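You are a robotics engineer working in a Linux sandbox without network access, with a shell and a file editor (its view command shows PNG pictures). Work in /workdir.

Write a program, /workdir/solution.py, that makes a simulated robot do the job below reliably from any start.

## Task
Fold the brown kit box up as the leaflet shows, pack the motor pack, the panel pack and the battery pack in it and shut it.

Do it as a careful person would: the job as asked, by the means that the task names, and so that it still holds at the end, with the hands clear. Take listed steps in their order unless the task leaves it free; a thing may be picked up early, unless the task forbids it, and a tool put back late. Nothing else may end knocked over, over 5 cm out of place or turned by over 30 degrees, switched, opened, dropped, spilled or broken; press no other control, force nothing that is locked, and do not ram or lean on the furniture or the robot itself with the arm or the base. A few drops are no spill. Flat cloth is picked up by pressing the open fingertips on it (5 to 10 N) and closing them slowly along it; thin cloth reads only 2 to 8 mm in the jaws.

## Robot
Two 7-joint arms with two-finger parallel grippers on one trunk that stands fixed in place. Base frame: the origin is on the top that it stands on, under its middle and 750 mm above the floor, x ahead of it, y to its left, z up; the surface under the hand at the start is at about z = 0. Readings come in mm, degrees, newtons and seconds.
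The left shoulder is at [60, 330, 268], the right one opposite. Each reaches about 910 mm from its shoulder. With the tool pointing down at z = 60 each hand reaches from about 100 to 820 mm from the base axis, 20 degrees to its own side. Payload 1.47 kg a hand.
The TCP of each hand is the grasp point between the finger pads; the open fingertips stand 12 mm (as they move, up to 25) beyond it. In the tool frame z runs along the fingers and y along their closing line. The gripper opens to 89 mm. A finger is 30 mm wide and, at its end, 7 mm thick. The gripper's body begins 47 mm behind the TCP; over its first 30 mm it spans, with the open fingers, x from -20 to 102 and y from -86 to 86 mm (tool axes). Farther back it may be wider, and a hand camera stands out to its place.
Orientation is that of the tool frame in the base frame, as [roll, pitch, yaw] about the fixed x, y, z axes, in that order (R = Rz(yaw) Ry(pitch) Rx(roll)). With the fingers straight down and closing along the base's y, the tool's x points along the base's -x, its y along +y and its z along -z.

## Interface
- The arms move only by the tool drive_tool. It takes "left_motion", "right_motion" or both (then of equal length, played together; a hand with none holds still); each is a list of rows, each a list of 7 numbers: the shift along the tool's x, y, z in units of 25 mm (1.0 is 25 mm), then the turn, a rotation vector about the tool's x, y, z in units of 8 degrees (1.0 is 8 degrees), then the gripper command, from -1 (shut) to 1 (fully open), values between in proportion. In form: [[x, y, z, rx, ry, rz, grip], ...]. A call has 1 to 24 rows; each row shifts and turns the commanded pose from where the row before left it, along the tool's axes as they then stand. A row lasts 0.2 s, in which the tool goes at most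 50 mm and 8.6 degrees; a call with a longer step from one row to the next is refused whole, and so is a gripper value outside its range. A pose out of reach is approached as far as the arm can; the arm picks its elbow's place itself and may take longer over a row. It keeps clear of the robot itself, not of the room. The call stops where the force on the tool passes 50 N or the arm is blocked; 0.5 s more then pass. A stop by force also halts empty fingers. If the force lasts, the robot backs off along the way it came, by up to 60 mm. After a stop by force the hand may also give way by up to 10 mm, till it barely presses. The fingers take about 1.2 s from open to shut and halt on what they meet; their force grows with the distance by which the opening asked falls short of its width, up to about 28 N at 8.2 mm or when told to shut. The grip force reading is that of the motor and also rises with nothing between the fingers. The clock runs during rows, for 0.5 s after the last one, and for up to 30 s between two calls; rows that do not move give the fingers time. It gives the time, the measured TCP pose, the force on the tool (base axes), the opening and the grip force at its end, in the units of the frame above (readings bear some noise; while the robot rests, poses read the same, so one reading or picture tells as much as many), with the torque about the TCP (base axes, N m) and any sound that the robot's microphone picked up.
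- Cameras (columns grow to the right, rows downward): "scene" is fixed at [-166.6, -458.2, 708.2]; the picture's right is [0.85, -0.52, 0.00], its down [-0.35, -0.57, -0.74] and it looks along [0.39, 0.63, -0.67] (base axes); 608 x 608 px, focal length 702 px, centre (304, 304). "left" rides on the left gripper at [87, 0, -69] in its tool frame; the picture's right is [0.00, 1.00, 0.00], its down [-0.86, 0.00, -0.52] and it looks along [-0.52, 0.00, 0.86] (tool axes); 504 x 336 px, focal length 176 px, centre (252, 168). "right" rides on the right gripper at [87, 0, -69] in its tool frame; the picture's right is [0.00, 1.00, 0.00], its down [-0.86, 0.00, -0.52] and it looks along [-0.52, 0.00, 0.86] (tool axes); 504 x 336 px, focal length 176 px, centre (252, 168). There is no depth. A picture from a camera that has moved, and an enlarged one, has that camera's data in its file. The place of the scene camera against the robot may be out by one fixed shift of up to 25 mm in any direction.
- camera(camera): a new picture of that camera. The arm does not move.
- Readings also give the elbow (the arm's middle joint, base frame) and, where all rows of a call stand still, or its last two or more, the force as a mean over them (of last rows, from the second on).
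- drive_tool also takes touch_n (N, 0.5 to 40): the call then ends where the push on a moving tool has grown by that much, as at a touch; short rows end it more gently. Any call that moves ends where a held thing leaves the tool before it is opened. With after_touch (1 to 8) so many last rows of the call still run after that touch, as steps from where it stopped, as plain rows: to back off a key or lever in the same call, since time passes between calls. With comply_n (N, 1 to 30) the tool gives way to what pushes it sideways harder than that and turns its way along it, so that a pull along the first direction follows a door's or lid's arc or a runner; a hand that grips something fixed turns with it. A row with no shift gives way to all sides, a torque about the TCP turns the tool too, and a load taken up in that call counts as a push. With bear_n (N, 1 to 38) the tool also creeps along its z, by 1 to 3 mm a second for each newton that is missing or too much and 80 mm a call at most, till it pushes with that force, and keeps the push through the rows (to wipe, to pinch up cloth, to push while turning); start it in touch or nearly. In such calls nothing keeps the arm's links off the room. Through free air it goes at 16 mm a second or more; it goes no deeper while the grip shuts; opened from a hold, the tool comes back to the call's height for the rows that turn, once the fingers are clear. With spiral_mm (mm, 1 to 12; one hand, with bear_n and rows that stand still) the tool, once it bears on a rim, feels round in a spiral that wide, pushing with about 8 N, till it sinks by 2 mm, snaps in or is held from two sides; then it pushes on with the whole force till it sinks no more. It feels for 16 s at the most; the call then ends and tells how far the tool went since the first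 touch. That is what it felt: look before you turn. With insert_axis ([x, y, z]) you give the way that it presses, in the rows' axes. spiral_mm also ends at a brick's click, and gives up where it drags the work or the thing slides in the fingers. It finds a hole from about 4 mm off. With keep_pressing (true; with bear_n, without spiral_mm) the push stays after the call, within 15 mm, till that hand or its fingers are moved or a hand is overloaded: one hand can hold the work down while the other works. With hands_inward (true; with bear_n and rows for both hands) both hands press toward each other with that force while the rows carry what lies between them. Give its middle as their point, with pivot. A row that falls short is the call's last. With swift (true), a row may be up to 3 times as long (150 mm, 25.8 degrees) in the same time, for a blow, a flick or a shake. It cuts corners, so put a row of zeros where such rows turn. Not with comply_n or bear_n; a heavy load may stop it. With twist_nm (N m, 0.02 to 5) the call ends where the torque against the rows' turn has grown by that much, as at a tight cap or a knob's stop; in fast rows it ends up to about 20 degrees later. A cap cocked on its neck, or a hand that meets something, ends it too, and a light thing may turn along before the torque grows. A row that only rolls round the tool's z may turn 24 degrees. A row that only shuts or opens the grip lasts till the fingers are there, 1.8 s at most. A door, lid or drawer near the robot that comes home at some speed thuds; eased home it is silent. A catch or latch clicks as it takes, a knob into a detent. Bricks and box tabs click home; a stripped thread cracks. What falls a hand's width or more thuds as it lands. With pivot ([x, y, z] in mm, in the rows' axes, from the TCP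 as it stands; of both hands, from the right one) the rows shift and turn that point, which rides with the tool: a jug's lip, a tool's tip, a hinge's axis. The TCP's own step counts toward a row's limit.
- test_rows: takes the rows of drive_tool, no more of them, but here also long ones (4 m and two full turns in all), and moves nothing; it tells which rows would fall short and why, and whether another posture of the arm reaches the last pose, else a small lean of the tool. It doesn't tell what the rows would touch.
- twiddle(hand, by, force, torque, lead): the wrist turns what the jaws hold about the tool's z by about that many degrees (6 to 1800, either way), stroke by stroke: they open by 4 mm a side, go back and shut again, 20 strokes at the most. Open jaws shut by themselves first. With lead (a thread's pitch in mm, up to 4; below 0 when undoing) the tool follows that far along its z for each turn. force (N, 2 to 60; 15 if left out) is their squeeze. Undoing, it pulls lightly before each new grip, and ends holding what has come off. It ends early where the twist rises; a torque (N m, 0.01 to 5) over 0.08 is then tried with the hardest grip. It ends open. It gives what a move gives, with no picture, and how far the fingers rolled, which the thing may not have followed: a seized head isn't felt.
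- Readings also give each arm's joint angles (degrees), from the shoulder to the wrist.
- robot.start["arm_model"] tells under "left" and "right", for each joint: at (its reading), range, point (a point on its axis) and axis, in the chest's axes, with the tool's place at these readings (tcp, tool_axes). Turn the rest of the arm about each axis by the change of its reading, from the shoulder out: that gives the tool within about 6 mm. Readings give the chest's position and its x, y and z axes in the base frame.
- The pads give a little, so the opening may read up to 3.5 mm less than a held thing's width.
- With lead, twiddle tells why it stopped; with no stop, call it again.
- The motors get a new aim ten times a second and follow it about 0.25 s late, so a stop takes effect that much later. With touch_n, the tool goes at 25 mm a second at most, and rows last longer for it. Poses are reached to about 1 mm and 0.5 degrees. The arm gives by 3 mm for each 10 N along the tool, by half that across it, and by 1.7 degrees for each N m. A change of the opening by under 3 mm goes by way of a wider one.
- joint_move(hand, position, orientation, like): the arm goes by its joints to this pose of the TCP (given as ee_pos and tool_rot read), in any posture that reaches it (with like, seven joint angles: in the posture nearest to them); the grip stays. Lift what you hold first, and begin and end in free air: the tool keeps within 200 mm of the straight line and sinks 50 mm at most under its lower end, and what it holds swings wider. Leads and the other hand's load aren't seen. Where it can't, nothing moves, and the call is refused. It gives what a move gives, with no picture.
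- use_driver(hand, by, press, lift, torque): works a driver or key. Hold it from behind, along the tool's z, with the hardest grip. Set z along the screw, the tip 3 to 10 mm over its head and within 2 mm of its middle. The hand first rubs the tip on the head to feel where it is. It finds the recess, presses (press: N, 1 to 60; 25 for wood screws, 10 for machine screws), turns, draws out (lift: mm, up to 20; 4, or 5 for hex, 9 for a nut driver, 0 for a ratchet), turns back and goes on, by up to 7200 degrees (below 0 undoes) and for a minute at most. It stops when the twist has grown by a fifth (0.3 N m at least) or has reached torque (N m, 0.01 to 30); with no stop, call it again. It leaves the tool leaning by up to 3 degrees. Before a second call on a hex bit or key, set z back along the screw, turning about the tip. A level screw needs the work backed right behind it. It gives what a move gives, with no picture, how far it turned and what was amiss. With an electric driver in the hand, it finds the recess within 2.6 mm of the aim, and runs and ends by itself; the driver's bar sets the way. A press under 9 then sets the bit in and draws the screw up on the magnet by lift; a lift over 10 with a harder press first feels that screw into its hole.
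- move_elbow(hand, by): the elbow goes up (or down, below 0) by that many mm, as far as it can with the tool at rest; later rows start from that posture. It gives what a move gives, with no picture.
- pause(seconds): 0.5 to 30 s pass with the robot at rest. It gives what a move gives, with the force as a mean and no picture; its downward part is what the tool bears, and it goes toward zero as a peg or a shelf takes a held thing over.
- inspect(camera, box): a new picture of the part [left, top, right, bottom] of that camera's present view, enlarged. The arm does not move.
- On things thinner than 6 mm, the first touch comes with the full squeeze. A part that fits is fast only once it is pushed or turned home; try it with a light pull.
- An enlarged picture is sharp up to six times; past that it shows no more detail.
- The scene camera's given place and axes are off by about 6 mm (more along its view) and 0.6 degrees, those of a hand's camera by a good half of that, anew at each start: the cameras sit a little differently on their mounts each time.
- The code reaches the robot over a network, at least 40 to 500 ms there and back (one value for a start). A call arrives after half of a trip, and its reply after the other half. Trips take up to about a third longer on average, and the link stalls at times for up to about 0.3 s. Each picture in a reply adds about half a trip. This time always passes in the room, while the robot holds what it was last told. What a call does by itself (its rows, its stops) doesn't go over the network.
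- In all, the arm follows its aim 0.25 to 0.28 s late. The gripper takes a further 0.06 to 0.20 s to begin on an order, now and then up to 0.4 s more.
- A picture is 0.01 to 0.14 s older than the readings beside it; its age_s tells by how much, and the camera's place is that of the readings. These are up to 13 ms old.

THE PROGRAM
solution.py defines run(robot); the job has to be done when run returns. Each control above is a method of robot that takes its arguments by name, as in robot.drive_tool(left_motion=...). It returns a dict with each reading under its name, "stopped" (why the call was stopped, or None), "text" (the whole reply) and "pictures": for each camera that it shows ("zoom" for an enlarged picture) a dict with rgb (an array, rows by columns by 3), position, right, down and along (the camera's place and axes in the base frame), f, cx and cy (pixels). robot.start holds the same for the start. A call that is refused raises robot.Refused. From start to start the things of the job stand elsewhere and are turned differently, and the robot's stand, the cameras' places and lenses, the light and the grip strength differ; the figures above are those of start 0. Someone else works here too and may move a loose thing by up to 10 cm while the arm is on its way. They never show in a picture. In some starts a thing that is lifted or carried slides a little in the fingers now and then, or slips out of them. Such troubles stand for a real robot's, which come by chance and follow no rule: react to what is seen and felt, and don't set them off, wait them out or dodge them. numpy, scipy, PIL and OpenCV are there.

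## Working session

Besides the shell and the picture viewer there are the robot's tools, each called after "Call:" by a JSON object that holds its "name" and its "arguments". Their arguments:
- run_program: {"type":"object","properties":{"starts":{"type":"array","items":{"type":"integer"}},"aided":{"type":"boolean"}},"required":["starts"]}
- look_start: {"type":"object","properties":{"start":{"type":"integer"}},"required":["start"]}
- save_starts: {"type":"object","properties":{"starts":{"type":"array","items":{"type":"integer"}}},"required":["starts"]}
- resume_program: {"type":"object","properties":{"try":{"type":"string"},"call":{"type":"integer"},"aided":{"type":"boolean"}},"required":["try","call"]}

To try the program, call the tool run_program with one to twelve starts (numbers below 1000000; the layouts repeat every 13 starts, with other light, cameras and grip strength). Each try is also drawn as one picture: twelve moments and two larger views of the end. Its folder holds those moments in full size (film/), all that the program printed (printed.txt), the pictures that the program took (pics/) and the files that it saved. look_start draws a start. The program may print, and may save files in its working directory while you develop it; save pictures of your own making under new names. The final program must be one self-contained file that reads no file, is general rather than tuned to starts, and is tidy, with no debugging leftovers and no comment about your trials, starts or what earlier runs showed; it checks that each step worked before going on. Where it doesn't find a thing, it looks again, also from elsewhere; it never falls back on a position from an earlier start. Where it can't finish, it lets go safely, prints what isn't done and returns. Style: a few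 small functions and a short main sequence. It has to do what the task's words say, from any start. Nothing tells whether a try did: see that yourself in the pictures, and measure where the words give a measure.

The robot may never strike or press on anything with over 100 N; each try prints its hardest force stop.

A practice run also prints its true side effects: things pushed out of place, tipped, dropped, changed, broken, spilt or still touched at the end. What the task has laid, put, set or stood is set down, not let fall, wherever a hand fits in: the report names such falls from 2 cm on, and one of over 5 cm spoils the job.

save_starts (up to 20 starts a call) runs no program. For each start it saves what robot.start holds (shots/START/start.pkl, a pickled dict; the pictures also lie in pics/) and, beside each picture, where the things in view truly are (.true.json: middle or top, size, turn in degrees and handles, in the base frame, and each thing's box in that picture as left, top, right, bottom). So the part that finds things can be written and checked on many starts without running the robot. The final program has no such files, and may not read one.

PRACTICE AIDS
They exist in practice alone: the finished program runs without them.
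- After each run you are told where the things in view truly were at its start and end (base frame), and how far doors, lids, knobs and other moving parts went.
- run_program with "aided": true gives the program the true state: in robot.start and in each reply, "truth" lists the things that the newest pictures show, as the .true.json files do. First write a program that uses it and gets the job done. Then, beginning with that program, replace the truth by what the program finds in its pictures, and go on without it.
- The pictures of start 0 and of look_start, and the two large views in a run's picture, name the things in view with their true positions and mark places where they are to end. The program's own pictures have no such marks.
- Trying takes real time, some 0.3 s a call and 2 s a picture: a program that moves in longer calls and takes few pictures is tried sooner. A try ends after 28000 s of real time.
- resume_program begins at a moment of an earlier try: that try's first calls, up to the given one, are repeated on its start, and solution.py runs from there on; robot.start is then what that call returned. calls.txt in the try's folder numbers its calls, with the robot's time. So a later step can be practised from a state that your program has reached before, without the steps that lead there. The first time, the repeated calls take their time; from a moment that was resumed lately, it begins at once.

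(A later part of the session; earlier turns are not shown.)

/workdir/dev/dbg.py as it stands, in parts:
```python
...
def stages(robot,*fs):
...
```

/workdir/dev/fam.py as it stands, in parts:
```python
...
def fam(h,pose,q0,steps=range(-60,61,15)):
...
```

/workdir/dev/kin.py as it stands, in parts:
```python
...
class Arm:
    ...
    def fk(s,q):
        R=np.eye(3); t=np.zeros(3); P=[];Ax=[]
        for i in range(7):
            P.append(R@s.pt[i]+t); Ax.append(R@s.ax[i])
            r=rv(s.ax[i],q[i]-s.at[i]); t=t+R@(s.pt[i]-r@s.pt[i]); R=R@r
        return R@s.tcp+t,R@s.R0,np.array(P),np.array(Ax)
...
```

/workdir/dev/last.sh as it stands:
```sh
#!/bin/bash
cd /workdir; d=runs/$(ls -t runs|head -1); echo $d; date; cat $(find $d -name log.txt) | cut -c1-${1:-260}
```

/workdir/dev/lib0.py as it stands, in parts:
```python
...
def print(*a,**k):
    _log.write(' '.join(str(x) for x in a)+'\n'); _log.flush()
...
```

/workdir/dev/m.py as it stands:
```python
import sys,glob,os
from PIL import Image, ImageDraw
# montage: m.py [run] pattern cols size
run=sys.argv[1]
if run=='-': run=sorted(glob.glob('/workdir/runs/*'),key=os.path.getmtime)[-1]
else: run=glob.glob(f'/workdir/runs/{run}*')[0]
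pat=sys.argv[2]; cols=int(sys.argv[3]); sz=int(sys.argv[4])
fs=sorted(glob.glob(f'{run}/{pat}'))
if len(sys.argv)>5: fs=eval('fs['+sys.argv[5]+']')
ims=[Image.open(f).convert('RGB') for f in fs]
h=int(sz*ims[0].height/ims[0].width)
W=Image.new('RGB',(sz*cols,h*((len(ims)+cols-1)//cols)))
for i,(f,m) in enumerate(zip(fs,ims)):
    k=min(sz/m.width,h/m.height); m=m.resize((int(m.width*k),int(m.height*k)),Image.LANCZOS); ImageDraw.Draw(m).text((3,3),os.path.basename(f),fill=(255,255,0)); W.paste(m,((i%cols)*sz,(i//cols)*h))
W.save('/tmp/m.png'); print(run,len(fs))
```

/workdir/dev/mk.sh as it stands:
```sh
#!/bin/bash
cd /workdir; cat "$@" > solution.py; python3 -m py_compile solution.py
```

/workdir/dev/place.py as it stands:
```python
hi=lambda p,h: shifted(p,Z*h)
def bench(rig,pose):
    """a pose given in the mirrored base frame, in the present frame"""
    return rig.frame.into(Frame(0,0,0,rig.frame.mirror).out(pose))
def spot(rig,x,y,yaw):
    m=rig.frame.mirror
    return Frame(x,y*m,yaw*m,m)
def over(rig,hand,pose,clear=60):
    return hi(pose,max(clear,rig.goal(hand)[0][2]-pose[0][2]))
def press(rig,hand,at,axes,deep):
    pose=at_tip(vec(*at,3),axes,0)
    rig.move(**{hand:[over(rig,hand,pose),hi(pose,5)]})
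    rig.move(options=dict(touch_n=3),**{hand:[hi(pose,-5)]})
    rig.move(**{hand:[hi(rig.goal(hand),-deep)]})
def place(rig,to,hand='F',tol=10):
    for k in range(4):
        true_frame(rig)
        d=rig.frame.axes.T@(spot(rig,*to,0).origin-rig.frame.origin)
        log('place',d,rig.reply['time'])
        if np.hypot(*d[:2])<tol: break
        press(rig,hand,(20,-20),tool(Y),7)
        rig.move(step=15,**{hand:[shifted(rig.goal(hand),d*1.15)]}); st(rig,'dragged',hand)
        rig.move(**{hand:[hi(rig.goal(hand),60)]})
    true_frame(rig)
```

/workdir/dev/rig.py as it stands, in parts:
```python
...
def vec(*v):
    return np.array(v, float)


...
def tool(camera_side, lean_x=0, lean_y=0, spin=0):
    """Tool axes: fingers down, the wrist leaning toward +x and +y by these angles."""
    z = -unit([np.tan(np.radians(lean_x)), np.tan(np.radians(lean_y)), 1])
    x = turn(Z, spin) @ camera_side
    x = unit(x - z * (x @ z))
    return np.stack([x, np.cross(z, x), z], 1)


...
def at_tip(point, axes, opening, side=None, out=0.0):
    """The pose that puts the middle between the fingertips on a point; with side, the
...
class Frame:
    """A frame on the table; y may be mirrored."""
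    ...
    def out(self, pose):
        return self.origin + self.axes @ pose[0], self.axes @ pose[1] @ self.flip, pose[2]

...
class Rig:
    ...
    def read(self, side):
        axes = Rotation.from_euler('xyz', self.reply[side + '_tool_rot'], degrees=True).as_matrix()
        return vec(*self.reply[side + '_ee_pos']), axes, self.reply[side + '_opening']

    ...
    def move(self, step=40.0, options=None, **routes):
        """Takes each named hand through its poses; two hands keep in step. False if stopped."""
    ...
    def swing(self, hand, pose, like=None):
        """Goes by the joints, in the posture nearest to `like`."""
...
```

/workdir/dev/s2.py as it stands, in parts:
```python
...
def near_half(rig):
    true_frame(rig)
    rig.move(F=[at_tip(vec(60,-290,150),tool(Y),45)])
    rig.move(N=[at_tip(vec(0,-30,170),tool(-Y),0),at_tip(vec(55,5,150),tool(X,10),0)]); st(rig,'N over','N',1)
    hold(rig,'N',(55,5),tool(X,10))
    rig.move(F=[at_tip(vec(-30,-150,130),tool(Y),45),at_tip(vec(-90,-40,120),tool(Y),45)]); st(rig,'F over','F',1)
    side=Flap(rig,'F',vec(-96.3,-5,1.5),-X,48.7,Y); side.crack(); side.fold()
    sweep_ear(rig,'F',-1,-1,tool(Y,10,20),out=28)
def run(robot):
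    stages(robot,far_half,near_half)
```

```bash
cd /workdir && cat > dev/pp.py <<'E'
import sys,re; sys.path.insert(0,'/workdir/dev')
from kin import *
np.set_printoptions(precision=0,suppress=True,linewidth=200)
for h,q in zip(sys.argv[1::2],sys.argv[2::2]):
    a=Arm({'N':'left','F':'right'}[h]); x,R,P,Ax=a.fk(np.radians([float(v) for v in re.findall(r'-?\d+',q)]))
    print(h,*P,'tcp',x,'cam',x+R@[87,0,-69])
E
python3 dev/pp.py N "-10 -16  54 166  35  36  18" F "70  -1  14 133   0  48 -13" N "139  -53  -74  177  -72   54 -151" F "69  19   1 126   7  36 -10"
```

```text
N [ 60. 330. 268.] [ 60. 330. 268.] [-19. 316. 550.] [ 17. 279. 558.] [212. 184. 282.] [212. 184. 282.] [269. 168. 174.] tcp [244. 167.  27.] cam [341. 177.  80.]
F [  60. -330.  268.] [  60. -330.  268.] [  58. -335.  561.] [  64. -283.  562.] [ 97.  22. 390.] [ 97.  22. 390.] [105.  97. 293.] tcp [105.  97. 143.] cam [ 94. 184. 212.]
N [ 60. 330. 268.] [ 60. 330. 268.] [237. 484. 444.] [263. 440. 456.] [108. 183. 274.] [108. 183. 274.] [ 54. 130. 176.] tcp [ 54. 130.  27.] cam [ 79. 213.  96.]
F [  60. -330.  268.] [  60. -330.  268.] [  94. -241.  545.] [ 111. -194.  528.] [199.  50. 292.] [199.  50. 292.] [224. 120. 194.] tcp [213. 122.  44.] cam [242. 205. 112.]
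```

```bash
cd /workdir && python3 dev/m.py - 'film/1[01]*.png' 2 640
```

```text
/workdir/runs/027_start3 2
```

View /tmp/m.png

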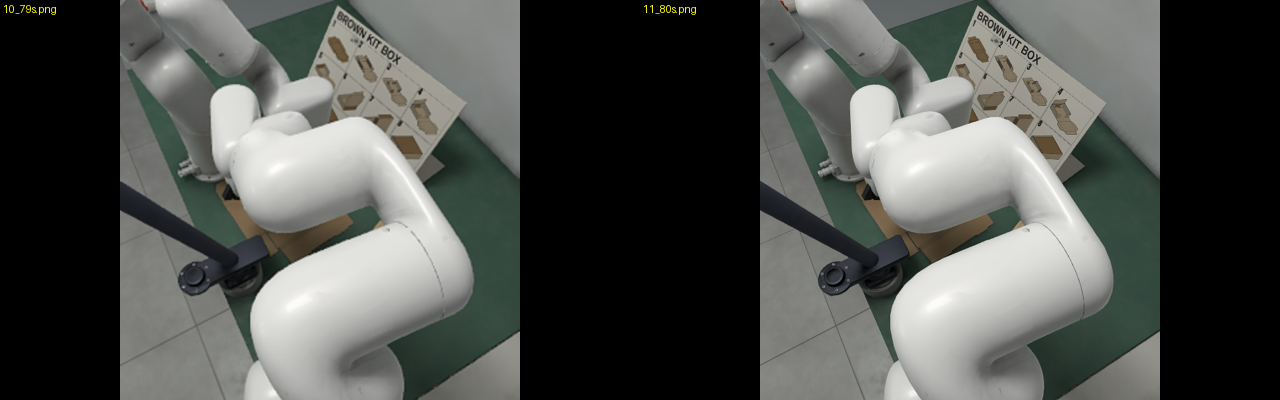

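```bash
cd /workdir && cat > /tmp/f.py <<'E'
import sys; sys.path.insert(0,'/workdir/dev')
from fam import *
B=Frame(188,150,7)
for z in (150,3):
  print(z); fam('left',B.out(at_tip(vec(55,5,z),tool(X,10),0)),[45,-30,0,160,0,60,50])
E
python3 /tmp/f.py
```

```text
150
  q [-30. -64.  54. 152.  47.  92.  -0.] elbow [-137.  169.  423.] wrist [214. 158. 430.] margin 29
  q [-20. -54.  48. 153.  40.  84.   7.] elbow [-131.  221.  468.] wrist [214. 168. 430.] margin 28
  q [ -8. -46.  40. 155.  33.  77.  15.] elbow [-117.  271.  500.] wrist [215. 178. 430.] margin 26
  q [  4. -41.  29. 155.  25.  72.  23.] elbow [-98. 316. 520.] wrist [217. 188. 429.] margin 26
  q [ 17. -37.  18. 156.  18.  69.  30.] elbow [-77. 355. 531.] wrist [220. 197. 428.] margin 25
  q [ 30. -36.   6. 156.  11.  67.  37.] elbow [-54. 390. 536.] wrist [224. 205. 428.] margin 25
  q [ 43. -36.  -7. 157.   3.  66.  44.] elbow [-31. 424. 536.] wrist [228. 213. 427.] margin 24
  q [ 56. -38. -19. 157.  -4.  66.  51.] elbow [ -4. 456. 530.] wrist [234. 220. 425.] margin 24
  q [ 68. -41. -30. 156. -12.  67.  58.] elbow [ 26. 488. 518.] wrist [242. 227. 424.] margin 25
  q [ 80. -47. -41. 156. -21.  70.  67.] elbow [ 62. 519. 498.] wrist [251. 233. 422.] margin 25
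  q [ 91. -55. -49. 155. -30.  75.  75.] elbow [103. 548. 466.] wrist [261. 238. 420.] margin 26
  q [100. -65. -55. 154. -38.  82.  84.] elbow [147. 570. 421.] wrist [272. 242. 418.] margin 27
3
  q [-38. -62.  86. 160.  74.  75.  -8.] elbow [-110.  132.  411.] wrist [217. 147. 283.] margin 21
  q [-36. -48.  84. 161.  67.  62.  -4.] elbow [-82. 164. 470.] wrist [215. 153. 283.] margin 20
  q [-32. -35.  80. 162.  59.  51.   1.] elbow [-47. 201. 514.] wrist [214. 160. 283.] margin 19
  q [-26. -24.  72. 164.  49.  43.   8.] elbow [-13. 239. 542.] wrist [214. 169. 283.] margin 17
  q [-16. -17.  61. 165.  40.  38.  15.] elbow [ 12. 268. 555.] wrist [214. 178. 283.] margin 16
  q [ -5. -14.  48. 166.  32.  35.  20.] elbow [ 29. 288. 561.] wrist [216. 185. 282.] margin 15
  q [  8. -11.  34. 166.  26.  33.  25.] elbow [ 41. 303. 564.] wrist [217. 191. 282.] margin 15
  q [ 21. -10.  19. 167.  21.  32.  29.] elbow [ 50. 315. 565.] wrist [219. 195. 282.] margin 14
  q [ 34. -10.   5. 167.  16.  31.  32.] elbow [ 58. 326. 566.] wrist [221. 200. 281.] margin 14
  q [ 48. -10. -10. 167.  11.  31.  36.] elbow [ 66. 337. 566.] wrist [223. 204. 281.] margin 14
  q [ 61. -11. -24. 167.   5.  30.  40.] elbow [ 74. 348. 565.] wrist [225. 208. 280.] margin 14
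  q [ 73. -13. -39. 167.  -2.  30.  44.] elbow [ 84. 362. 563.] wrist [229. 214. 280.] margin 14
  q [ 84. -15. -52. 167. -11.  31.  50.] elbow [ 96. 380. 559.] wrist [234. 220. 279.] margin 14
  q [ 93. -19. -64. 167. -21.  32.  58.] elbow [112. 402. 552.] wrist [241. 226. 277.] margin 14
  q [101. -25. -74. 166. -33.  35.  66.] elbow [130. 432. 539.] wrist [250. 233. 275.] margin 15
  q [105. -34. -82. 164. -46.  41.  75.] elbow [152. 469. 515.] wrist [261. 238. 273.] margin 17
  q [108. -45. -86. 163. -57.  49.  83.] elbow [174. 510. 476.] wrist [271. 241. 272.] margin 18
  q [109. -59. -88. 161. -66.  61.  89.] elbow [193. 548. 422.] wrist [279. 243. 270.] margin 20
```

```bash
cd /workdir && python3 - <<'E'
s=open('/workdir/dev/s2.py').read()
s=s.replace("""rig.move(N=[at_tip(vec(0,-30,170),tool(-Y),0),at_tip(vec(55,5,150),tool(X,10),0)])""","""rig.swing('N',at_tip(vec(55,5,150),tool(X,10,spin=20),0),[88,-50,-47,155,-28,73,92])""")
s=s.replace("(55,5),tool(X,10))","(55,5),tool(X,10,spin=20))")
s=s.replace("stages(robot,far_half,near_half)","stages(robot,near_half)")
open('/workdir/dev/s2.py','w').write(s)
E
dev/mk.sh dev/rig.py dev/dbg.py dev/place.py dev/fold.py dev/s2.py
```

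```text
(no output)
```

Call:
{"name": "resume_program", "arguments": {"try": "027_start3", "call": 35, "aided": true}}

```text
start 3: the program ran to its end; ended at 107 s after 20 calls; force stops 0; side effects: kit box is still touched; picture: runs/028_start3/film.png
truly, at the start (base frame, mm): brown kit box middle [174.0, 145.0, 2.0], turned -12.0 degrees; motor pack middle [197.0, -169.0, 22.0], turned -63.0 degrees; brown kit box inside top [174.0, 147.0, 3.0], turned -12.0 degrees; panel pack middle [270.0, -140.0, 17.0], turned -72.0 degrees; battery pack middle [342.0, -111.0, 18.0], turned -60.0 degrees; box leaflet middle [473.0, 211.0, 133.0], turned -81.0 degrees; brown kit box right back ear middle [312.0, 213.0, 2.0], turned to 0.0 degrees (shut 90.0, open 0.0); brown kit box right side middle [292.0, 120.0, 2.0], turned to 0.0 degrees (shut 90.0, open 0.0); brown kit box right lid wing middle [321.0, 307.0, 2.0], turned to 0.0 degrees (shut 90.0, open 0.0); pack board middle [270.0, -140.0, 4.0], turned -68.0 degrees; brown kit box right front ear middle [272.0, 25.0, 2.0], turned to -0.0 degrees (shut 90.0, open 0.0); brown kit box back wall middle [194.0, 239.0, 2.0], turned to -0.0 degrees (shut 90.0, open 0.0); brown kit box lid middle [213.0, 327.0, 2.0], turned to 0.0 degrees (shut 90.0, open 0.0); brown kit box lid flap middle [231.0, 411.0, 2.0], turned to 0.0 degrees (shut 90.0, open 0.0); brown kit box front wall middle [154.0, 52.0, 2.0], turned to -0.0 degrees (shut 90.0, open 0.0); brown kit box wall top middle [148.0, 25.0, 2.0], turned to -0.0 degrees (shut 90.0, open 0.0)
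truly, at the end (base frame, mm): brown kit box middle [224.0, 162.0, 2.0], turned 8.0 degrees; motor pack middle [197.0, -169.0, 22.0], turned -63.0 degrees; panel pack middle [270.0, -140.0, 17.0], turned -72.0 degrees; battery pack middle [342.0, -111.0, 18.0], turned -60.0 degrees; brown kit box right side middle [326.0, 177.0, 25.0], turned to 74.4 degrees (shut 90.0, open 0.0); brown kit box right front ear middle [309.0, 100.0, 32.0], turned to 77.9 degrees (shut 90.0, open 0.0); brown kit box left front ear middle [137.0, 51.0, 25.0], turned to 2.0 degrees (shut 90.0, open 0.0); brown kit box front wall middle [238.0, 67.0, 2.0], turned to 0.0 degrees (shut 90.0, open 0.0); brown kit box right back ear middle [290.0, 248.0, 32.0], turned to 75.7 degrees (shut 90.0, open 0.0); brown kit box back wall middle [210.0, 257.0, 2.0], turned to 0.1 degrees (shut 90.0, open 0.0); brown kit box wall top middle [242.0, 40.0, 2.0], turned to 0.0 degrees (shut 90.0, open 0.0); brown kit box left side middle [122.0, 147.0, 25.0], turned to 74.8 degrees (shut 90.0, open 0.0); brown kit box inner wall middle [246.0, 14.0, 2.0], turned to 1.4 degrees (shut 90.0, open 0.0); brown kit box lid middle [197.0, 346.0, 2.0], turned to -0.1 degrees (shut 90.0, open 0.0); brown kit box right lid wing middle [305.0, 366.0, 2.0], turned to 0.1 degrees (shut 90.0, open 0.0); box leaflet middle [473.0, 211.0, 133.0], turned -81.0 degrees
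truly, parts that move: brown kit box right back ear turns from 90 (shut) to 0 (open) degrees: 0 at the start, -22.3 to 148.6 on the way, 75.7 at the end; brown kit box right side turns from 90 (shut) to 0 (open) degrees: 0 at the start, 0 to 145.3 on the way, 74.4 at the end; brown kit box right lid wing turns from 90 (shut) to 0 (open) degrees: 0 at the start, 0 to 0.1 on the way, 0.1 at the end; brown kit box right front ear turns from 90 (shut) to 0 (open) degrees: -0 at the start, -22.3 to 151.1 on the way, 77.9 at the end; brown kit box back wall turns from 90 (shut) to 0 (open) degrees: -0 at the start, -0.2 to 0.9 on the way, 0.1 at the end; brown kit box lid turns from 90 (shut) to 0 (open) degrees: 0 at the start, -0.1 to 0.1 on the way, -0.1 at the end; brown kit box lid flap turns from 90 (shut) to 0 (open) degrees: 0 at the start, 0 to 0 on the way, 0 at the end; brown kit box front wall turns from 90 (shut) to 0 (open) degrees: -0 at the start, -3.1 to 0.1 on the way, 0 at the end
```

```bash
cd /workdir && dev/last.sh 200
```

```text
runs/028_start3
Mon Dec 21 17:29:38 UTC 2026
N over 73s  N[ 59.1   4.8 173.7] e[0. 0. 0.] F[-0.9  0.1  0.5] o0 j[ 86 -50 -45 155 -25  72  92] fbe=76 ffe=78 fs=75 box[0 0 2] 0 t0
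lean 0 0.0 75s  N[57.6  5.3 28.8] e[-1.7  0.3  6.8] F[-8.   7.6 26.9] o0 fbe=76 ffe=78 fs=75 box[0 0 2] 0 t0
hold 75s  N[57.6  5.3 28.8] e[-1.7  0.3  6.8] F[-8.   7.6 26.9] o0 j[100 -24 -72 165 -31  35  86] fbe=76 ffe=78 fs=75 box[0 0 2] 0 t0
F over 78s  F[-89.8 -41.6 144.3] e[0. 0. 0.] F[ 0.1 -0.  -0.4] o45 j[ 70  -2  14 134   1  48 -13] fbe=76 ffe=78 fs=75 box[1 0 2] 0 t0
table 80s  F[-130.3   -3.1   25.3] e[1.4 1.9 2. ] F[-0.2 -2.7  5.3] o45 j[ 78  19  13 131 -18  31   8] fbe=76 ffe=78 fs=75 box[1 0 2] 0 t0
edge 82s  F[-120.8   -3.6   25.6] e[-2.2  1.4  0.3] F[-5.2  0.4  1.4] o46 fbe=76 ffe=78 fs=75 box[ 2 -1  2] 0 t0
lean 4 10.6 86s  F[-115.7   -4.5   25.5] e[-7.7  0.5  0.2] F[-12.4  -1.8   2.9] o48 fbe=76 ffe=78 fs=75 box[ 7 -2  2] 0 t0
  dz 0.0 off 7.4 more 9.2
first 88s  F[-107.3   -6.1   49.5] e[-5.1 -1.1 -0.4] F[-9.2 -1.   0.9] o47 ns=30 fbe=76 ffe=78 fs=74 box[ 9 -2  2] 0 t0
released 90s  F[-121.2   -4.8   26.6] e[0. 0. 0.] F[ 0.4  0.1 -0.1] o45 ns=9 fbe=76 ffe=78 fs=74 box[ 9 -2  2] 0 t0
folded 95s  F[-54.6  -3.2  47.8] e[-6.2  1.8  6. ] F[-10.7  -6.   14.4] o26 j[ 76  17   9 130 -31  34  13] nbe=-24 nfe=-24 ns=146 fbe=76 ffe=78 fs=74 box[ 9 -3  1] 0 t0
left 98s  F[-90.   -5.2 132.2] e[0. 0. 0.] F[ 1.3  0.7 -0.4] o40 nbe=-10 nfe=-10 ns=75 fbe=76 ffe=78 fs=74 box[ 9 -3  2] 0 t0
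   ! right hand out of reach, approached as far as the arm can: row 6 (row 6: the arm would meet the robot's body; short by 4.0 mm and 0.0 degrees)
beside 100s  F[-130.9  -99.7   72.8] e[0. 0. 0.] F[-0.1  0.7  0.4] o0 j[ 71  11  14 130   3  61 -15] nbe=-10 nfe=-10 ns=75 fbe=76 ffe=78 fs=74 box[ 8 -3  2] 0 t0
ear in 104s  F[-72.4 -50.3  37.5] e[-4.6 -5.7  0.9] F[-10.1  -7.6   3.7] o0 j[112  30 -35 116  22  65 -35] fw=-3 nbe=-4 nfe=12 ns=110 fbe=76 ffe=78 fs=74 box[35 20  2] -6 t1
ear out 107s  F[-70.5 -97.3 108.6] e[0. 0. 0.] F[-0.2  1.1 -0.3] o0 nbe=-7 nfe=2 ns=75 fbe=76 ffe=78 fs=74 box[38 11  2] 1 t0
==== near_half done, calls 18
```

```bash
cd /workdir; ls; wc -l dev/*
```

```text
__pycache__
dev
pics
runs
shots
solution.py
start0
   58 dev/dbg.py
   22 dev/e1.py
   23 dev/e2.py
   29 dev/fam.py
   64 dev/fold.py
   24 dev/kin.py
    2 dev/last.sh
   79 dev/lib0.py
   15 dev/m.py
   30 dev/maps.py
    2 dev/mk.sh
   24 dev/place.py
    6 dev/pp.py
   26 dev/reach.py
  154 dev/rig.py
   34 dev/s0.py
   29 dev/s1.py
   29 dev/s2.py
   18 dev/sols.py
   16 dev/u.py
   11 dev/x1.py
  695 total
```

```bash
cd /workdir; cat dev/rig.py dev/dbg.py dev/place.py dev/fold.py dev/s2.py; cat dev/mk.sh dev/last.sh dev/m.py
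```

```text
import re

import numpy as np
from scipy.spatial.transform import Rotation

X, Y, Z = np.eye(3)
WIDE = 89.0                      # the jaws' full opening


class Failed(Exception):
    """A step did not work and cannot be put right."""


def vec(*v):
    return np.array(v, float)


def unit(v):
    return np.asarray(v, float) / np.linalg.norm(v)


def turn(axis, degrees):
    return Rotation.from_rotvec(unit(axis) * np.radians(degrees)).as_matrix()


def sin(degrees):
    return np.sin(np.radians(degrees))


def cos(degrees):
    return np.cos(np.radians(degrees))


def tool(camera_side, lean_x=0, lean_y=0, spin=0):
    """Tool axes: fingers down, the wrist leaning toward +x and +y by these angles."""
    z = -unit([np.tan(np.radians(lean_x)), np.tan(np.radians(lean_y)), 1])
    x = turn(Z, spin) @ camera_side
    x = unit(x - z * (x @ z))
    return np.stack([x, np.cross(z, x), z], 1)


def tip_length(opening):
    """How far the fingertips stand beyond the TCP; they swing on 55 mm links."""
    return np.sqrt(55 ** 2 - (opening / 2 - 9) ** 2) - 29.9


def at_tip(point, axes, opening, side=None, out=0.0):
    """The pose that puts the middle between the fingertips on a point; with side, the
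    inner edge of the fingertip on that side (or the place `out` mm behind that edge)."""
    tcp = point - axes[:, 2] * tip_length(opening)
    if side is not None:
        tcp = tcp - axes[:, 1] * np.sign(axes[:, 1] @ side) * (opening / 2 + out)
    return tcp, axes, opening


def between(a, b, step=40.0, rows=1):
    """Evenly spaced poses from a (left out) to b, each within a row's limits."""
    swing = Rotation.from_matrix(a[1].T @ b[1]).as_rotvec()
    n = int(max(rows, np.ceil(np.linalg.norm(b[0] - a[0]) / step), np.ceil(np.degrees(np.linalg.norm(swing)) / 8.4)))
    return [(a[0] + (b[0] - a[0]) * t, a[1] @ Rotation.from_rotvec(swing * t).as_matrix(), b[2])
            for t in np.arange(1, n + 1) / n]


def shifted(pose, by, opening=None):
    return pose[0] + by, pose[1], pose[2] if opening is None else opening


class Frame:
    """A frame on the table; y may be mirrored."""

    def __init__(self, x=0.0, y=0.0, yaw=0.0, mirror=1):
        self.origin, self.yaw, self.mirror = vec(x, y, 0), yaw, mirror
        self.flip = np.diag([1.0, mirror, 1.0])
        self.axes = turn(Z, yaw) @ self.flip

    def out(self, pose):
        return self.origin + self.axes @ pose[0], self.axes @ pose[1] @ self.flip, pose[2]

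    def into(self, pose):
        return self.axes.T @ (pose[0] - self.origin), self.axes.T @ pose[1] @ self.flip, pose[2]


class Rig:
    """The two arms. Poses are (TCP, tool axes, opening) in self.frame."""

    def __init__(self, robot):
        self.robot, self.reply, self.frame = robot, robot.start, Frame()
        self.side, self.carrying = {'N': 'left', 'F': 'right'}, False
        self.aim = {side: self.read(side) for side in ('left', 'right')}

    def read(self, side):
        axes = Rotation.from_euler('xyz', self.reply[side + '_tool_rot'], degrees=True).as_matrix()
        return vec(*self.reply[side + '_ee_pos']), axes, self.reply[side + '_opening']

    def pose(self, hand):
        return self.frame.into(self.read(self.side[hand]))

    def goal(self, hand):
        return self.frame.into(self.aim[self.side[hand]])

    def force(self, hand):
        return self.frame.axes.T @ vec(*self.reply[self.side[hand] + '_contact_force'])

    def rows(self, side, path):
        rows, (p, r, _) = [], self.aim[side]
        for q, s, opening in path:
            swing = np.degrees(Rotation.from_matrix(r.T @ s).as_rotvec())
            grip = np.clip(2 * opening / WIDE - 1, -1, 1)
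            rows.append([float(v) for v in (*(r.T @ (q - p) / 25), *(swing / 8), grip)])
            p, r = q, s
        return rows

    def move(self, step=40.0, options=None, **routes):
        """Takes each named hand through its poses; two hands keep in step. False if stopped."""
        here = {hand: self.goal(hand) for hand in routes}
        paths = {self.side[hand]: [] for hand in routes}
        for i in range(max(map(len, routes.values()))):
            there = {hand: route[min(i, len(route) - 1)] for hand, route in routes.items()}
            n = max(len(between(here[hand], there[hand], step)) for hand in routes)
            for hand in routes:
                paths[self.side[hand]] += map(self.frame.out, between(here[hand], there[hand], step, n))
            here = there
        while any(paths.values()):
            motions = {side + '_motion': self.rows(side, path[:24]) for side, path in paths.items()}
            self.reply = self.robot.drive_tool(**motions, **(options or {}))
            stopped = self.reply['stopped']
            short = [float(mm) for mm in re.findall(r'short by ([\d.]+) mm', self.reply['text'])]
            for side, path in paths.items():
                self.aim[side] = path[:24][-1]
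                if stopped or options or np.linalg.norm(self.reply[side + '_contact_force']) < 2:
                    self.aim[side] = self.read(side)[:2] + self.aim[side][2:]
            if stopped:
                self.aim = {side: self.read(side)[:2] + aim[2:] for side, aim in self.aim.items()}
            if max(short, default=0) > 6:
                raise Failed('a pose was out of reach')
            if stopped and 'left the tool' in stopped and not self.carrying:
                row = int(re.search(r'row (\d+)', stopped).group(1))
                paths = {side: between(self.aim[side], path[row - 1], rows=3) + path[row:] for side, path in paths.items()}
            elif stopped and not options:
                raise Failed(stopped)
            elif stopped:
                return False
            else:
                paths = {side: path[24:] for side, path in paths.items()}
        return True

    def swing(self, hand, pose, like=None):
        """Goes by the joints, in the posture nearest to `like`."""
        side = self.side[hand]
        p, r, _ = self.frame.out(pose)
        self.reply = self.robot.joint_move(
            hand=side, position=p.tolist(), orientation=Rotation.from_matrix(r).as_euler('xyz', degrees=True).tolist(),
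            **({'like': list(like)} if like is not None else {}))
        self.aim[side] = self.read(side)[:2] + self.aim[side][2:]
np.set_printoptions(precision=1, suppress=True, linewidth=220)
_log=open('log.txt','w')
def log(*a):
    _log.write(' '.join(str(x) for x in a)+'\n'); _log.flush()
_seen={}
def truth(rig):
    T={t['name'].replace('brown kit box ',''):t for t in rig.reply.get('truth',[])}; return T
def angles(rig):
    T=truth(rig); m=rig.frame.mirror
    up=m*np.sign(cos(T['brown kit box']['yaw']))*m if 'brown kit box' in T else 1
    def nm(n):
        w=n.split()
        if w[0] in('left','right'): w[0]='far' if (w[0]=='right')==(m>0) else 'near'
        return ''.join(x[0] for x in w) if len(w)>1 else n
    s=' '.join(f"{nm(n)}={t['now']:.0f}" for n,t in sorted(T.items()) if 'now' in t and abs(t['now'])>1.5)
    if 'brown kit box' in T:
        t=T['brown kit box']; c=rig.frame.axes.T@(vec(*t['centre'])-rig.frame.origin); dy=(t['yaw']-rig.frame.yaw-(180 if m<0 else 0)+180)%360-180
        s+=f" box{np.round(c).astype(int)} {dy*m:.0f} t{t['tilt']}"
    return s
def st(rig,tag,hands='NF',j=False):
    s=''
    for h in hands:
        p=rig.pose(h); s+=f" {h}{p[0]} e{p[0]-rig.goal(h)[0]} F{rig.force(h)} o{p[2]:.0f}"
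        if j: s+=f" j{np.round(rig.reply[rig.side[h]+'_joint angles']).astype(int)}"
    log(tag,f"{rig.reply['time']:.0f}s",s,angles(rig))
_mv=Rig.move
def _move(self,*a,**k):
    try: return _mv(self,*a,**k)
    finally:
        for l in self.reply['text'].split('\n'):
            if not l.startswith(('stops so','time','left_','right_','chest','left joints','right joints')) and 'changed by as much' not in l: log('   !',l[:230])
Rig.move=_move
def true_frame(rig):
    T=truth(rig); t=T['brown kit box']; m=1 if cos(t['yaw'])>0 else -1
    rig.frame=Frame(t['centre'][0],t['centre'][1],t['yaw']-(180 if m<0 else 0),m)
    rig.side={'N':'left','F':'right'} if m>0 else {'N':'right','F':'left'}
def shot(rig,cam):
    rig.reply={**rig.reply,**rig.robot.camera(camera=rig.side.get(cam,cam))}
def zoom(rig,p,half,scene):
    c=scene; d=rig.frame.out((vec(*p),np.eye(3),0))[0]-c['position']; z=d@c['along']
    u=c['cx']+c['f']*(d@c['right'])/z; v=c['cy']+c['f']*(d@c['down'])/z; w=half*c['f']/z
    rig.reply={**rig.reply,**rig.robot.inspect(camera='scene',box=[int(max(0,u-w)),int(max(0,v-w)),int(min(608,u+w)),int(min(608,v+w))])}
class Count:
    def __init__(s,r,n=0): s.r=r; s.n=n; s.start=r.start; s.Refused=r.Refused
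    def __getattr__(s,k):
        f=getattr(s.r,k)
        def g(**a):
            s.n+=1
            return f(**a)
        return g
def stages(robot,*fs):
    rig=Rig(Count(robot)); true_frame(rig)
    rig.scene=(robot.start['pictures'].get('scene') or robot.camera(camera='scene')['pictures']['scene'])
    try:
        for f in fs:
            f(rig); log('====',f.__name__,'done, calls',rig.robot.n)
    except (Failed,robot.Refused) as e: log('FAILED',e); st(rig,'at',j=1)
    zoom(rig,(0,0,30),220,rig.scene)
hi=lambda p,h: shifted(p,Z*h)
def bench(rig,pose):
    """a pose given in the mirrored base frame, in the present frame"""
    return rig.frame.into(Frame(0,0,0,rig.frame.mirror).out(pose))
def spot(rig,x,y,yaw):
    m=rig.frame.mirror
    return Frame(x,y*m,yaw*m,m)
def over(rig,hand,pose,clear=60):
    return hi(pose,max(clear,rig.goal(hand)[0][2]-pose[0][2]))
def press(rig,hand,at,axes,deep):
    pose=at_tip(vec(*at,3),axes,0)
    rig.move(**{hand:[over(rig,hand,pose),hi(pose,5)]})
    rig.move(options=dict(touch_n=3),**{hand:[hi(pose,-5)]})
    rig.move(**{hand:[hi(rig.goal(hand),-deep)]})
def place(rig,to,hand='F',tol=10):
    for k in range(4):
        true_frame(rig)
        d=rig.frame.axes.T@(spot(rig,*to,0).origin-rig.frame.origin)
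        log('place',d,rig.reply['time'])
        if np.hypot(*d[:2])<tol: break
        press(rig,hand,(20,-20),tool(Y),7)
        rig.move(step=15,**{hand:[shifted(rig.goal(hand),d*1.15)]}); st(rig,'dragged',hand)
        rig.move(**{hand:[hi(rig.goal(hand),60)]})
    true_frame(rig)
def lean_on(rig,hand,way,force,stiff):
    """pushes along `way` till the push is that hard; how far the aim went"""
    more=0
    for k in range(5):
        have=-rig.force(hand)@way
        if have>force-1.5: break
        d=max(1,(force-have)/stiff); more+=d
        p=shifted(rig.goal(hand),way*d); rig.move(**{hand:[p]}); rig.aim[rig.side[hand]]=rig.frame.out(p)
    st(rig,f'lean {k} {more:.1f}',hand)
def hold(rig,hand,at,axes=None,force=26):
    pose=at_tip(vec(*at,3),tool(Y) if axes is None else axes,0)
    rig.move(**{hand:[over(rig,hand,pose),hi(pose,8),hi(pose,2),hi(pose,-5)]})
    lean_on(rig,hand,-Z,force,2.6); st(rig,'hold',hand,1)
def let_go(rig,hand,up=100):
    rig.move(**{hand:[hi(rig.goal(hand),up)]})
class Flap:
    """a panel worked by the inner pad of the outer finger. hinge: point on the crease; out: flat direction to the free edge"""
    def __init__(s,rig,hand,hinge,out,length,camera,lean=5,op=45):
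        s.rig,s.hand,s.hinge,s.out,s.length,s.op=rig,hand,hinge,out,length,op
        s.axes=tool(camera,lean*out[0],lean*out[1]); s.off=0
    def at(s,angle,inward=0,down=0,op=None):
        edge=s.hinge+s.out*(s.length*cos(angle)+1.5*sin(angle)-inward-s.off)+Z*(s.length*sin(angle)-1.5*cos(angle)-down)
        return at_tip(edge,s.axes,s.op if op is None else op,s.out)
    def go(s,*poses,**k):
        return s.rig.move(**{s.hand:list(poses)},**k)
    def crack(s,force=14,first=30):
        rig,hand,at=s.rig,s.hand,s.at
        start=at(0,-7)
        s.go(over(rig,hand,start),hi(start,8),hi(start,3),hi(start,-2)); st(rig,'table',hand,1)
        dz=rig.pose(hand)[0][2]-start[0][2]
        s.go(at(0,-7,-dz),at(0,6,-dz),step=4); st(rig,'edge',hand)
        lean_on(rig,hand,-s.out,force,2.2)
        s.off=(at(0)[0]-rig.pose(hand)[0])@s.out-1.5; more=(at(0)[0]-rig.goal(hand)[0])@s.out; log('  dz %.1f off %.1f more %.1f'%(dz,s.off,more))
        s.go(*[at(a,more,-dz) for a in np.linspace(0,first,6)[1:]]); st(rig,'first',hand)
        s.go(at(first,-2),at(15,-4),at(10,-5),at(10,-5,min(7,s.length*sin(10))))
        st(rig,'released',hand)
    def face(s,angle,r,lean=15,op=24):
        """fingertip on the outer face"""
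        p=s.hinge+s.out*(r*cos(angle)+1.5*sin(angle)-s.off)+Z*(r*sin(angle)-1.5*cos(angle))
        return at_tip(p,tool(s.axes[:,0]*(1,1,0),lean*s.out[0],lean*s.out[1]),op,s.out)
    def fold(s,top=162):
        r=s.length-11
        s.go(*[s.at(a,1.5,np.interp(a,[50,80],[7,11]),None if a<55 else 34) for a in np.arange(12,81,6)],*[s.face(a,r) for a in np.r_[np.arange(90,top,8),top,top]]); st(s.rig,'folded',s.hand,1)
        s.go(*[s.face(a,r) for a in np.arange(top-12,70,-12)],s.face(70,r,op=40),hi(s.face(70,r,op=40),70)); st(s.rig,'left',s.hand)
def sweep_ear(rig,hand,s,e,axes,r=36,z=14,top=150,out=38):
    """s: side (+1 far), e: end (+1 back); the shut fingers' edge nearest the hinge does it"""
    def at(a,r=r,out=0):
        d=vec(-s*sin(a),e*cos(a),0); n=vec(s*cos(a),e*sin(a),0)
        return at_tip(vec(s*98,e*68.2,z)+d*r+n*(1.5+out)+vec(s*np.interp(a,[80,100],[7,-7]),e*15,0),axes,0)
    start=at(0,27,out)
    rig.move(**{hand:[over(rig,hand,start,70),start]}); st(rig,'beside',hand,1)
    rig.move(**{hand:[at(0,27)]+[at(a,min(r,27+a/4)) for a in np.r_[np.arange(15,top,12),top,top]]}); st(rig,'ear in',hand,1)
    rig.move(**{hand:[at(a) for a in np.arange(top-15,55,-15)]+[at(60),hi(at(60),70)]}); st(rig,'ear out',hand)
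def pinch_side(rig,hand,s,y,axes,op=70,z=14):
    p=at_tip(vec(s*96.3,y,z),axes,0)
    if op: rig.move(**{hand:[over(rig,hand,(p[0],p[1],op),70),(p[0],p[1],op)]})
    rig.move(**{hand:[p,p,p]}); st(rig,'pinched',hand,1)
def carry(rig,hand,to):
    here=rig.goal(hand); new=spot(rig,*to)
    rig.move(step=15,**{hand:[rig.frame.into(new.out(here))]})
    rig.frame=new; st(rig,'carried',hand,1)
def unpinch(rig,hand,op=70,up=80):
    p=rig.goal(hand)
    rig.move(**{hand:[(p[0],p[1],op),hi((p[0],p[1],op),up)]})
def onbox(rig,x,y):
    return bench(rig,(vec(x,y,0),np.eye(3),0))[0][:2]
def baxes(rig,axes):
    return bench(rig,(vec(0,0,0),axes,0))[1]
def far_half(rig):
    rig.move(N=[bench(rig,(vec(330,330,300),tool(-Y),0))],F=[bench(rig,(vec(250,-50,250),tool(Y),0))]); st(rig,'parked',j=1)
    place(rig,(108,146))
    yaw=rig.frame.yaw*rig.frame.mirror
    ax=baxes(rig,tool(-X,-6,-10,spin=min(yaw,0)))
    rig.move(F=[bench(rig,(vec(280,0,150),tool(Y),45))])
    rig.move(N=[bench(rig,(vec(220,150,250),tool(-X,spin=45),0)),at_tip(vec(*onbox(rig,44,112),120),ax,0)]); st(rig,'over',j=1)
    hold(rig,'N',onbox(rig,44,112),ax)
    side=Flap(rig,'F',vec(96.3,-10,1.5),X,48.7,Y); side.crack(); side.fold()
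    sweep_ear(rig,'F',1,-1,tool(Y,8))
    sweep_ear(rig,'F',1,1,tool(Y,8))
    pinch_side(rig,'F',1,0,tool(Y),60)
    let_go(rig,'N',120)
    carry(rig,'F',(188,148,7))
    unpinch(rig,'F',40); st(rig,'free')
def near_half(rig):
    true_frame(rig)
    rig.move(F=[at_tip(vec(60,-290,150),tool(Y),45)])
    rig.swing('N',at_tip(vec(55,5,150),tool(X,10,spin=20),0),[88,-50,-47,155,-28,73,92]); st(rig,'N over','N',1)
    hold(rig,'N',(55,5),tool(X,10,spin=20))
    rig.move(F=[at_tip(vec(-30,-150,130),tool(Y),45),at_tip(vec(-90,-40,120),tool(Y),45)]); st(rig,'F over','F',1)
    side=Flap(rig,'F',vec(-96.3,-5,1.5),-X,48.7,Y); side.crack(); side.fold()
    sweep_ear(rig,'F',-1,-1,tool(Y,10,20),out=28)
def run(robot):
    stages(robot,near_half)
#!/bin/bash
cd /workdir; cat "$@" > solution.py; python3 -m py_compile solution.py
#!/bin/bash
cd /workdir; d=runs/$(ls -t runs|head -1); echo $d; date; cat $(find $d -name log.txt) | cut -c1-${1:-260}
import sys,glob,os
from PIL import Image, ImageDraw
# montage: m.py [run] pattern cols size
run=sys.argv[1]
if run=='-': run=sorted(glob.glob('/workdir/runs/*'),key=os.path.getmtime)[-1]
else: run=glob.glob(f'/workdir/runs/{run}*')[0]
pat=sys.argv[2]; cols=int(sys.argv[3]); sz=int(sys.argv[4])
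fs=sorted(glob.glob(f'{run}/{pat}'))
if len(sys.argv)>5: fs=eval('fs['+sys.argv[5]+']')
ims=[Image.open(f).convert('RGB') for f in fs]
h=int(sz*ims[0].height/ims[0].width)
W=Image.new('RGB',(sz*cols,h*((len(ims)+cols-1)//cols)))
for i,(f,m) in enumerate(zip(fs,ims)):
    k=min(sz/m.width,h/m.height); m=m.resize((int(m.width*k),int(m.height*k)),Image.LANCZOS); ImageDraw.Draw(m).text((3,3),os.path.basename(f),fill=(255,255,0)); W.paste(m,((i%cols)*sz,(i//cols)*h))
W.save('/tmp/m.png'); print(run,len(fs))
```

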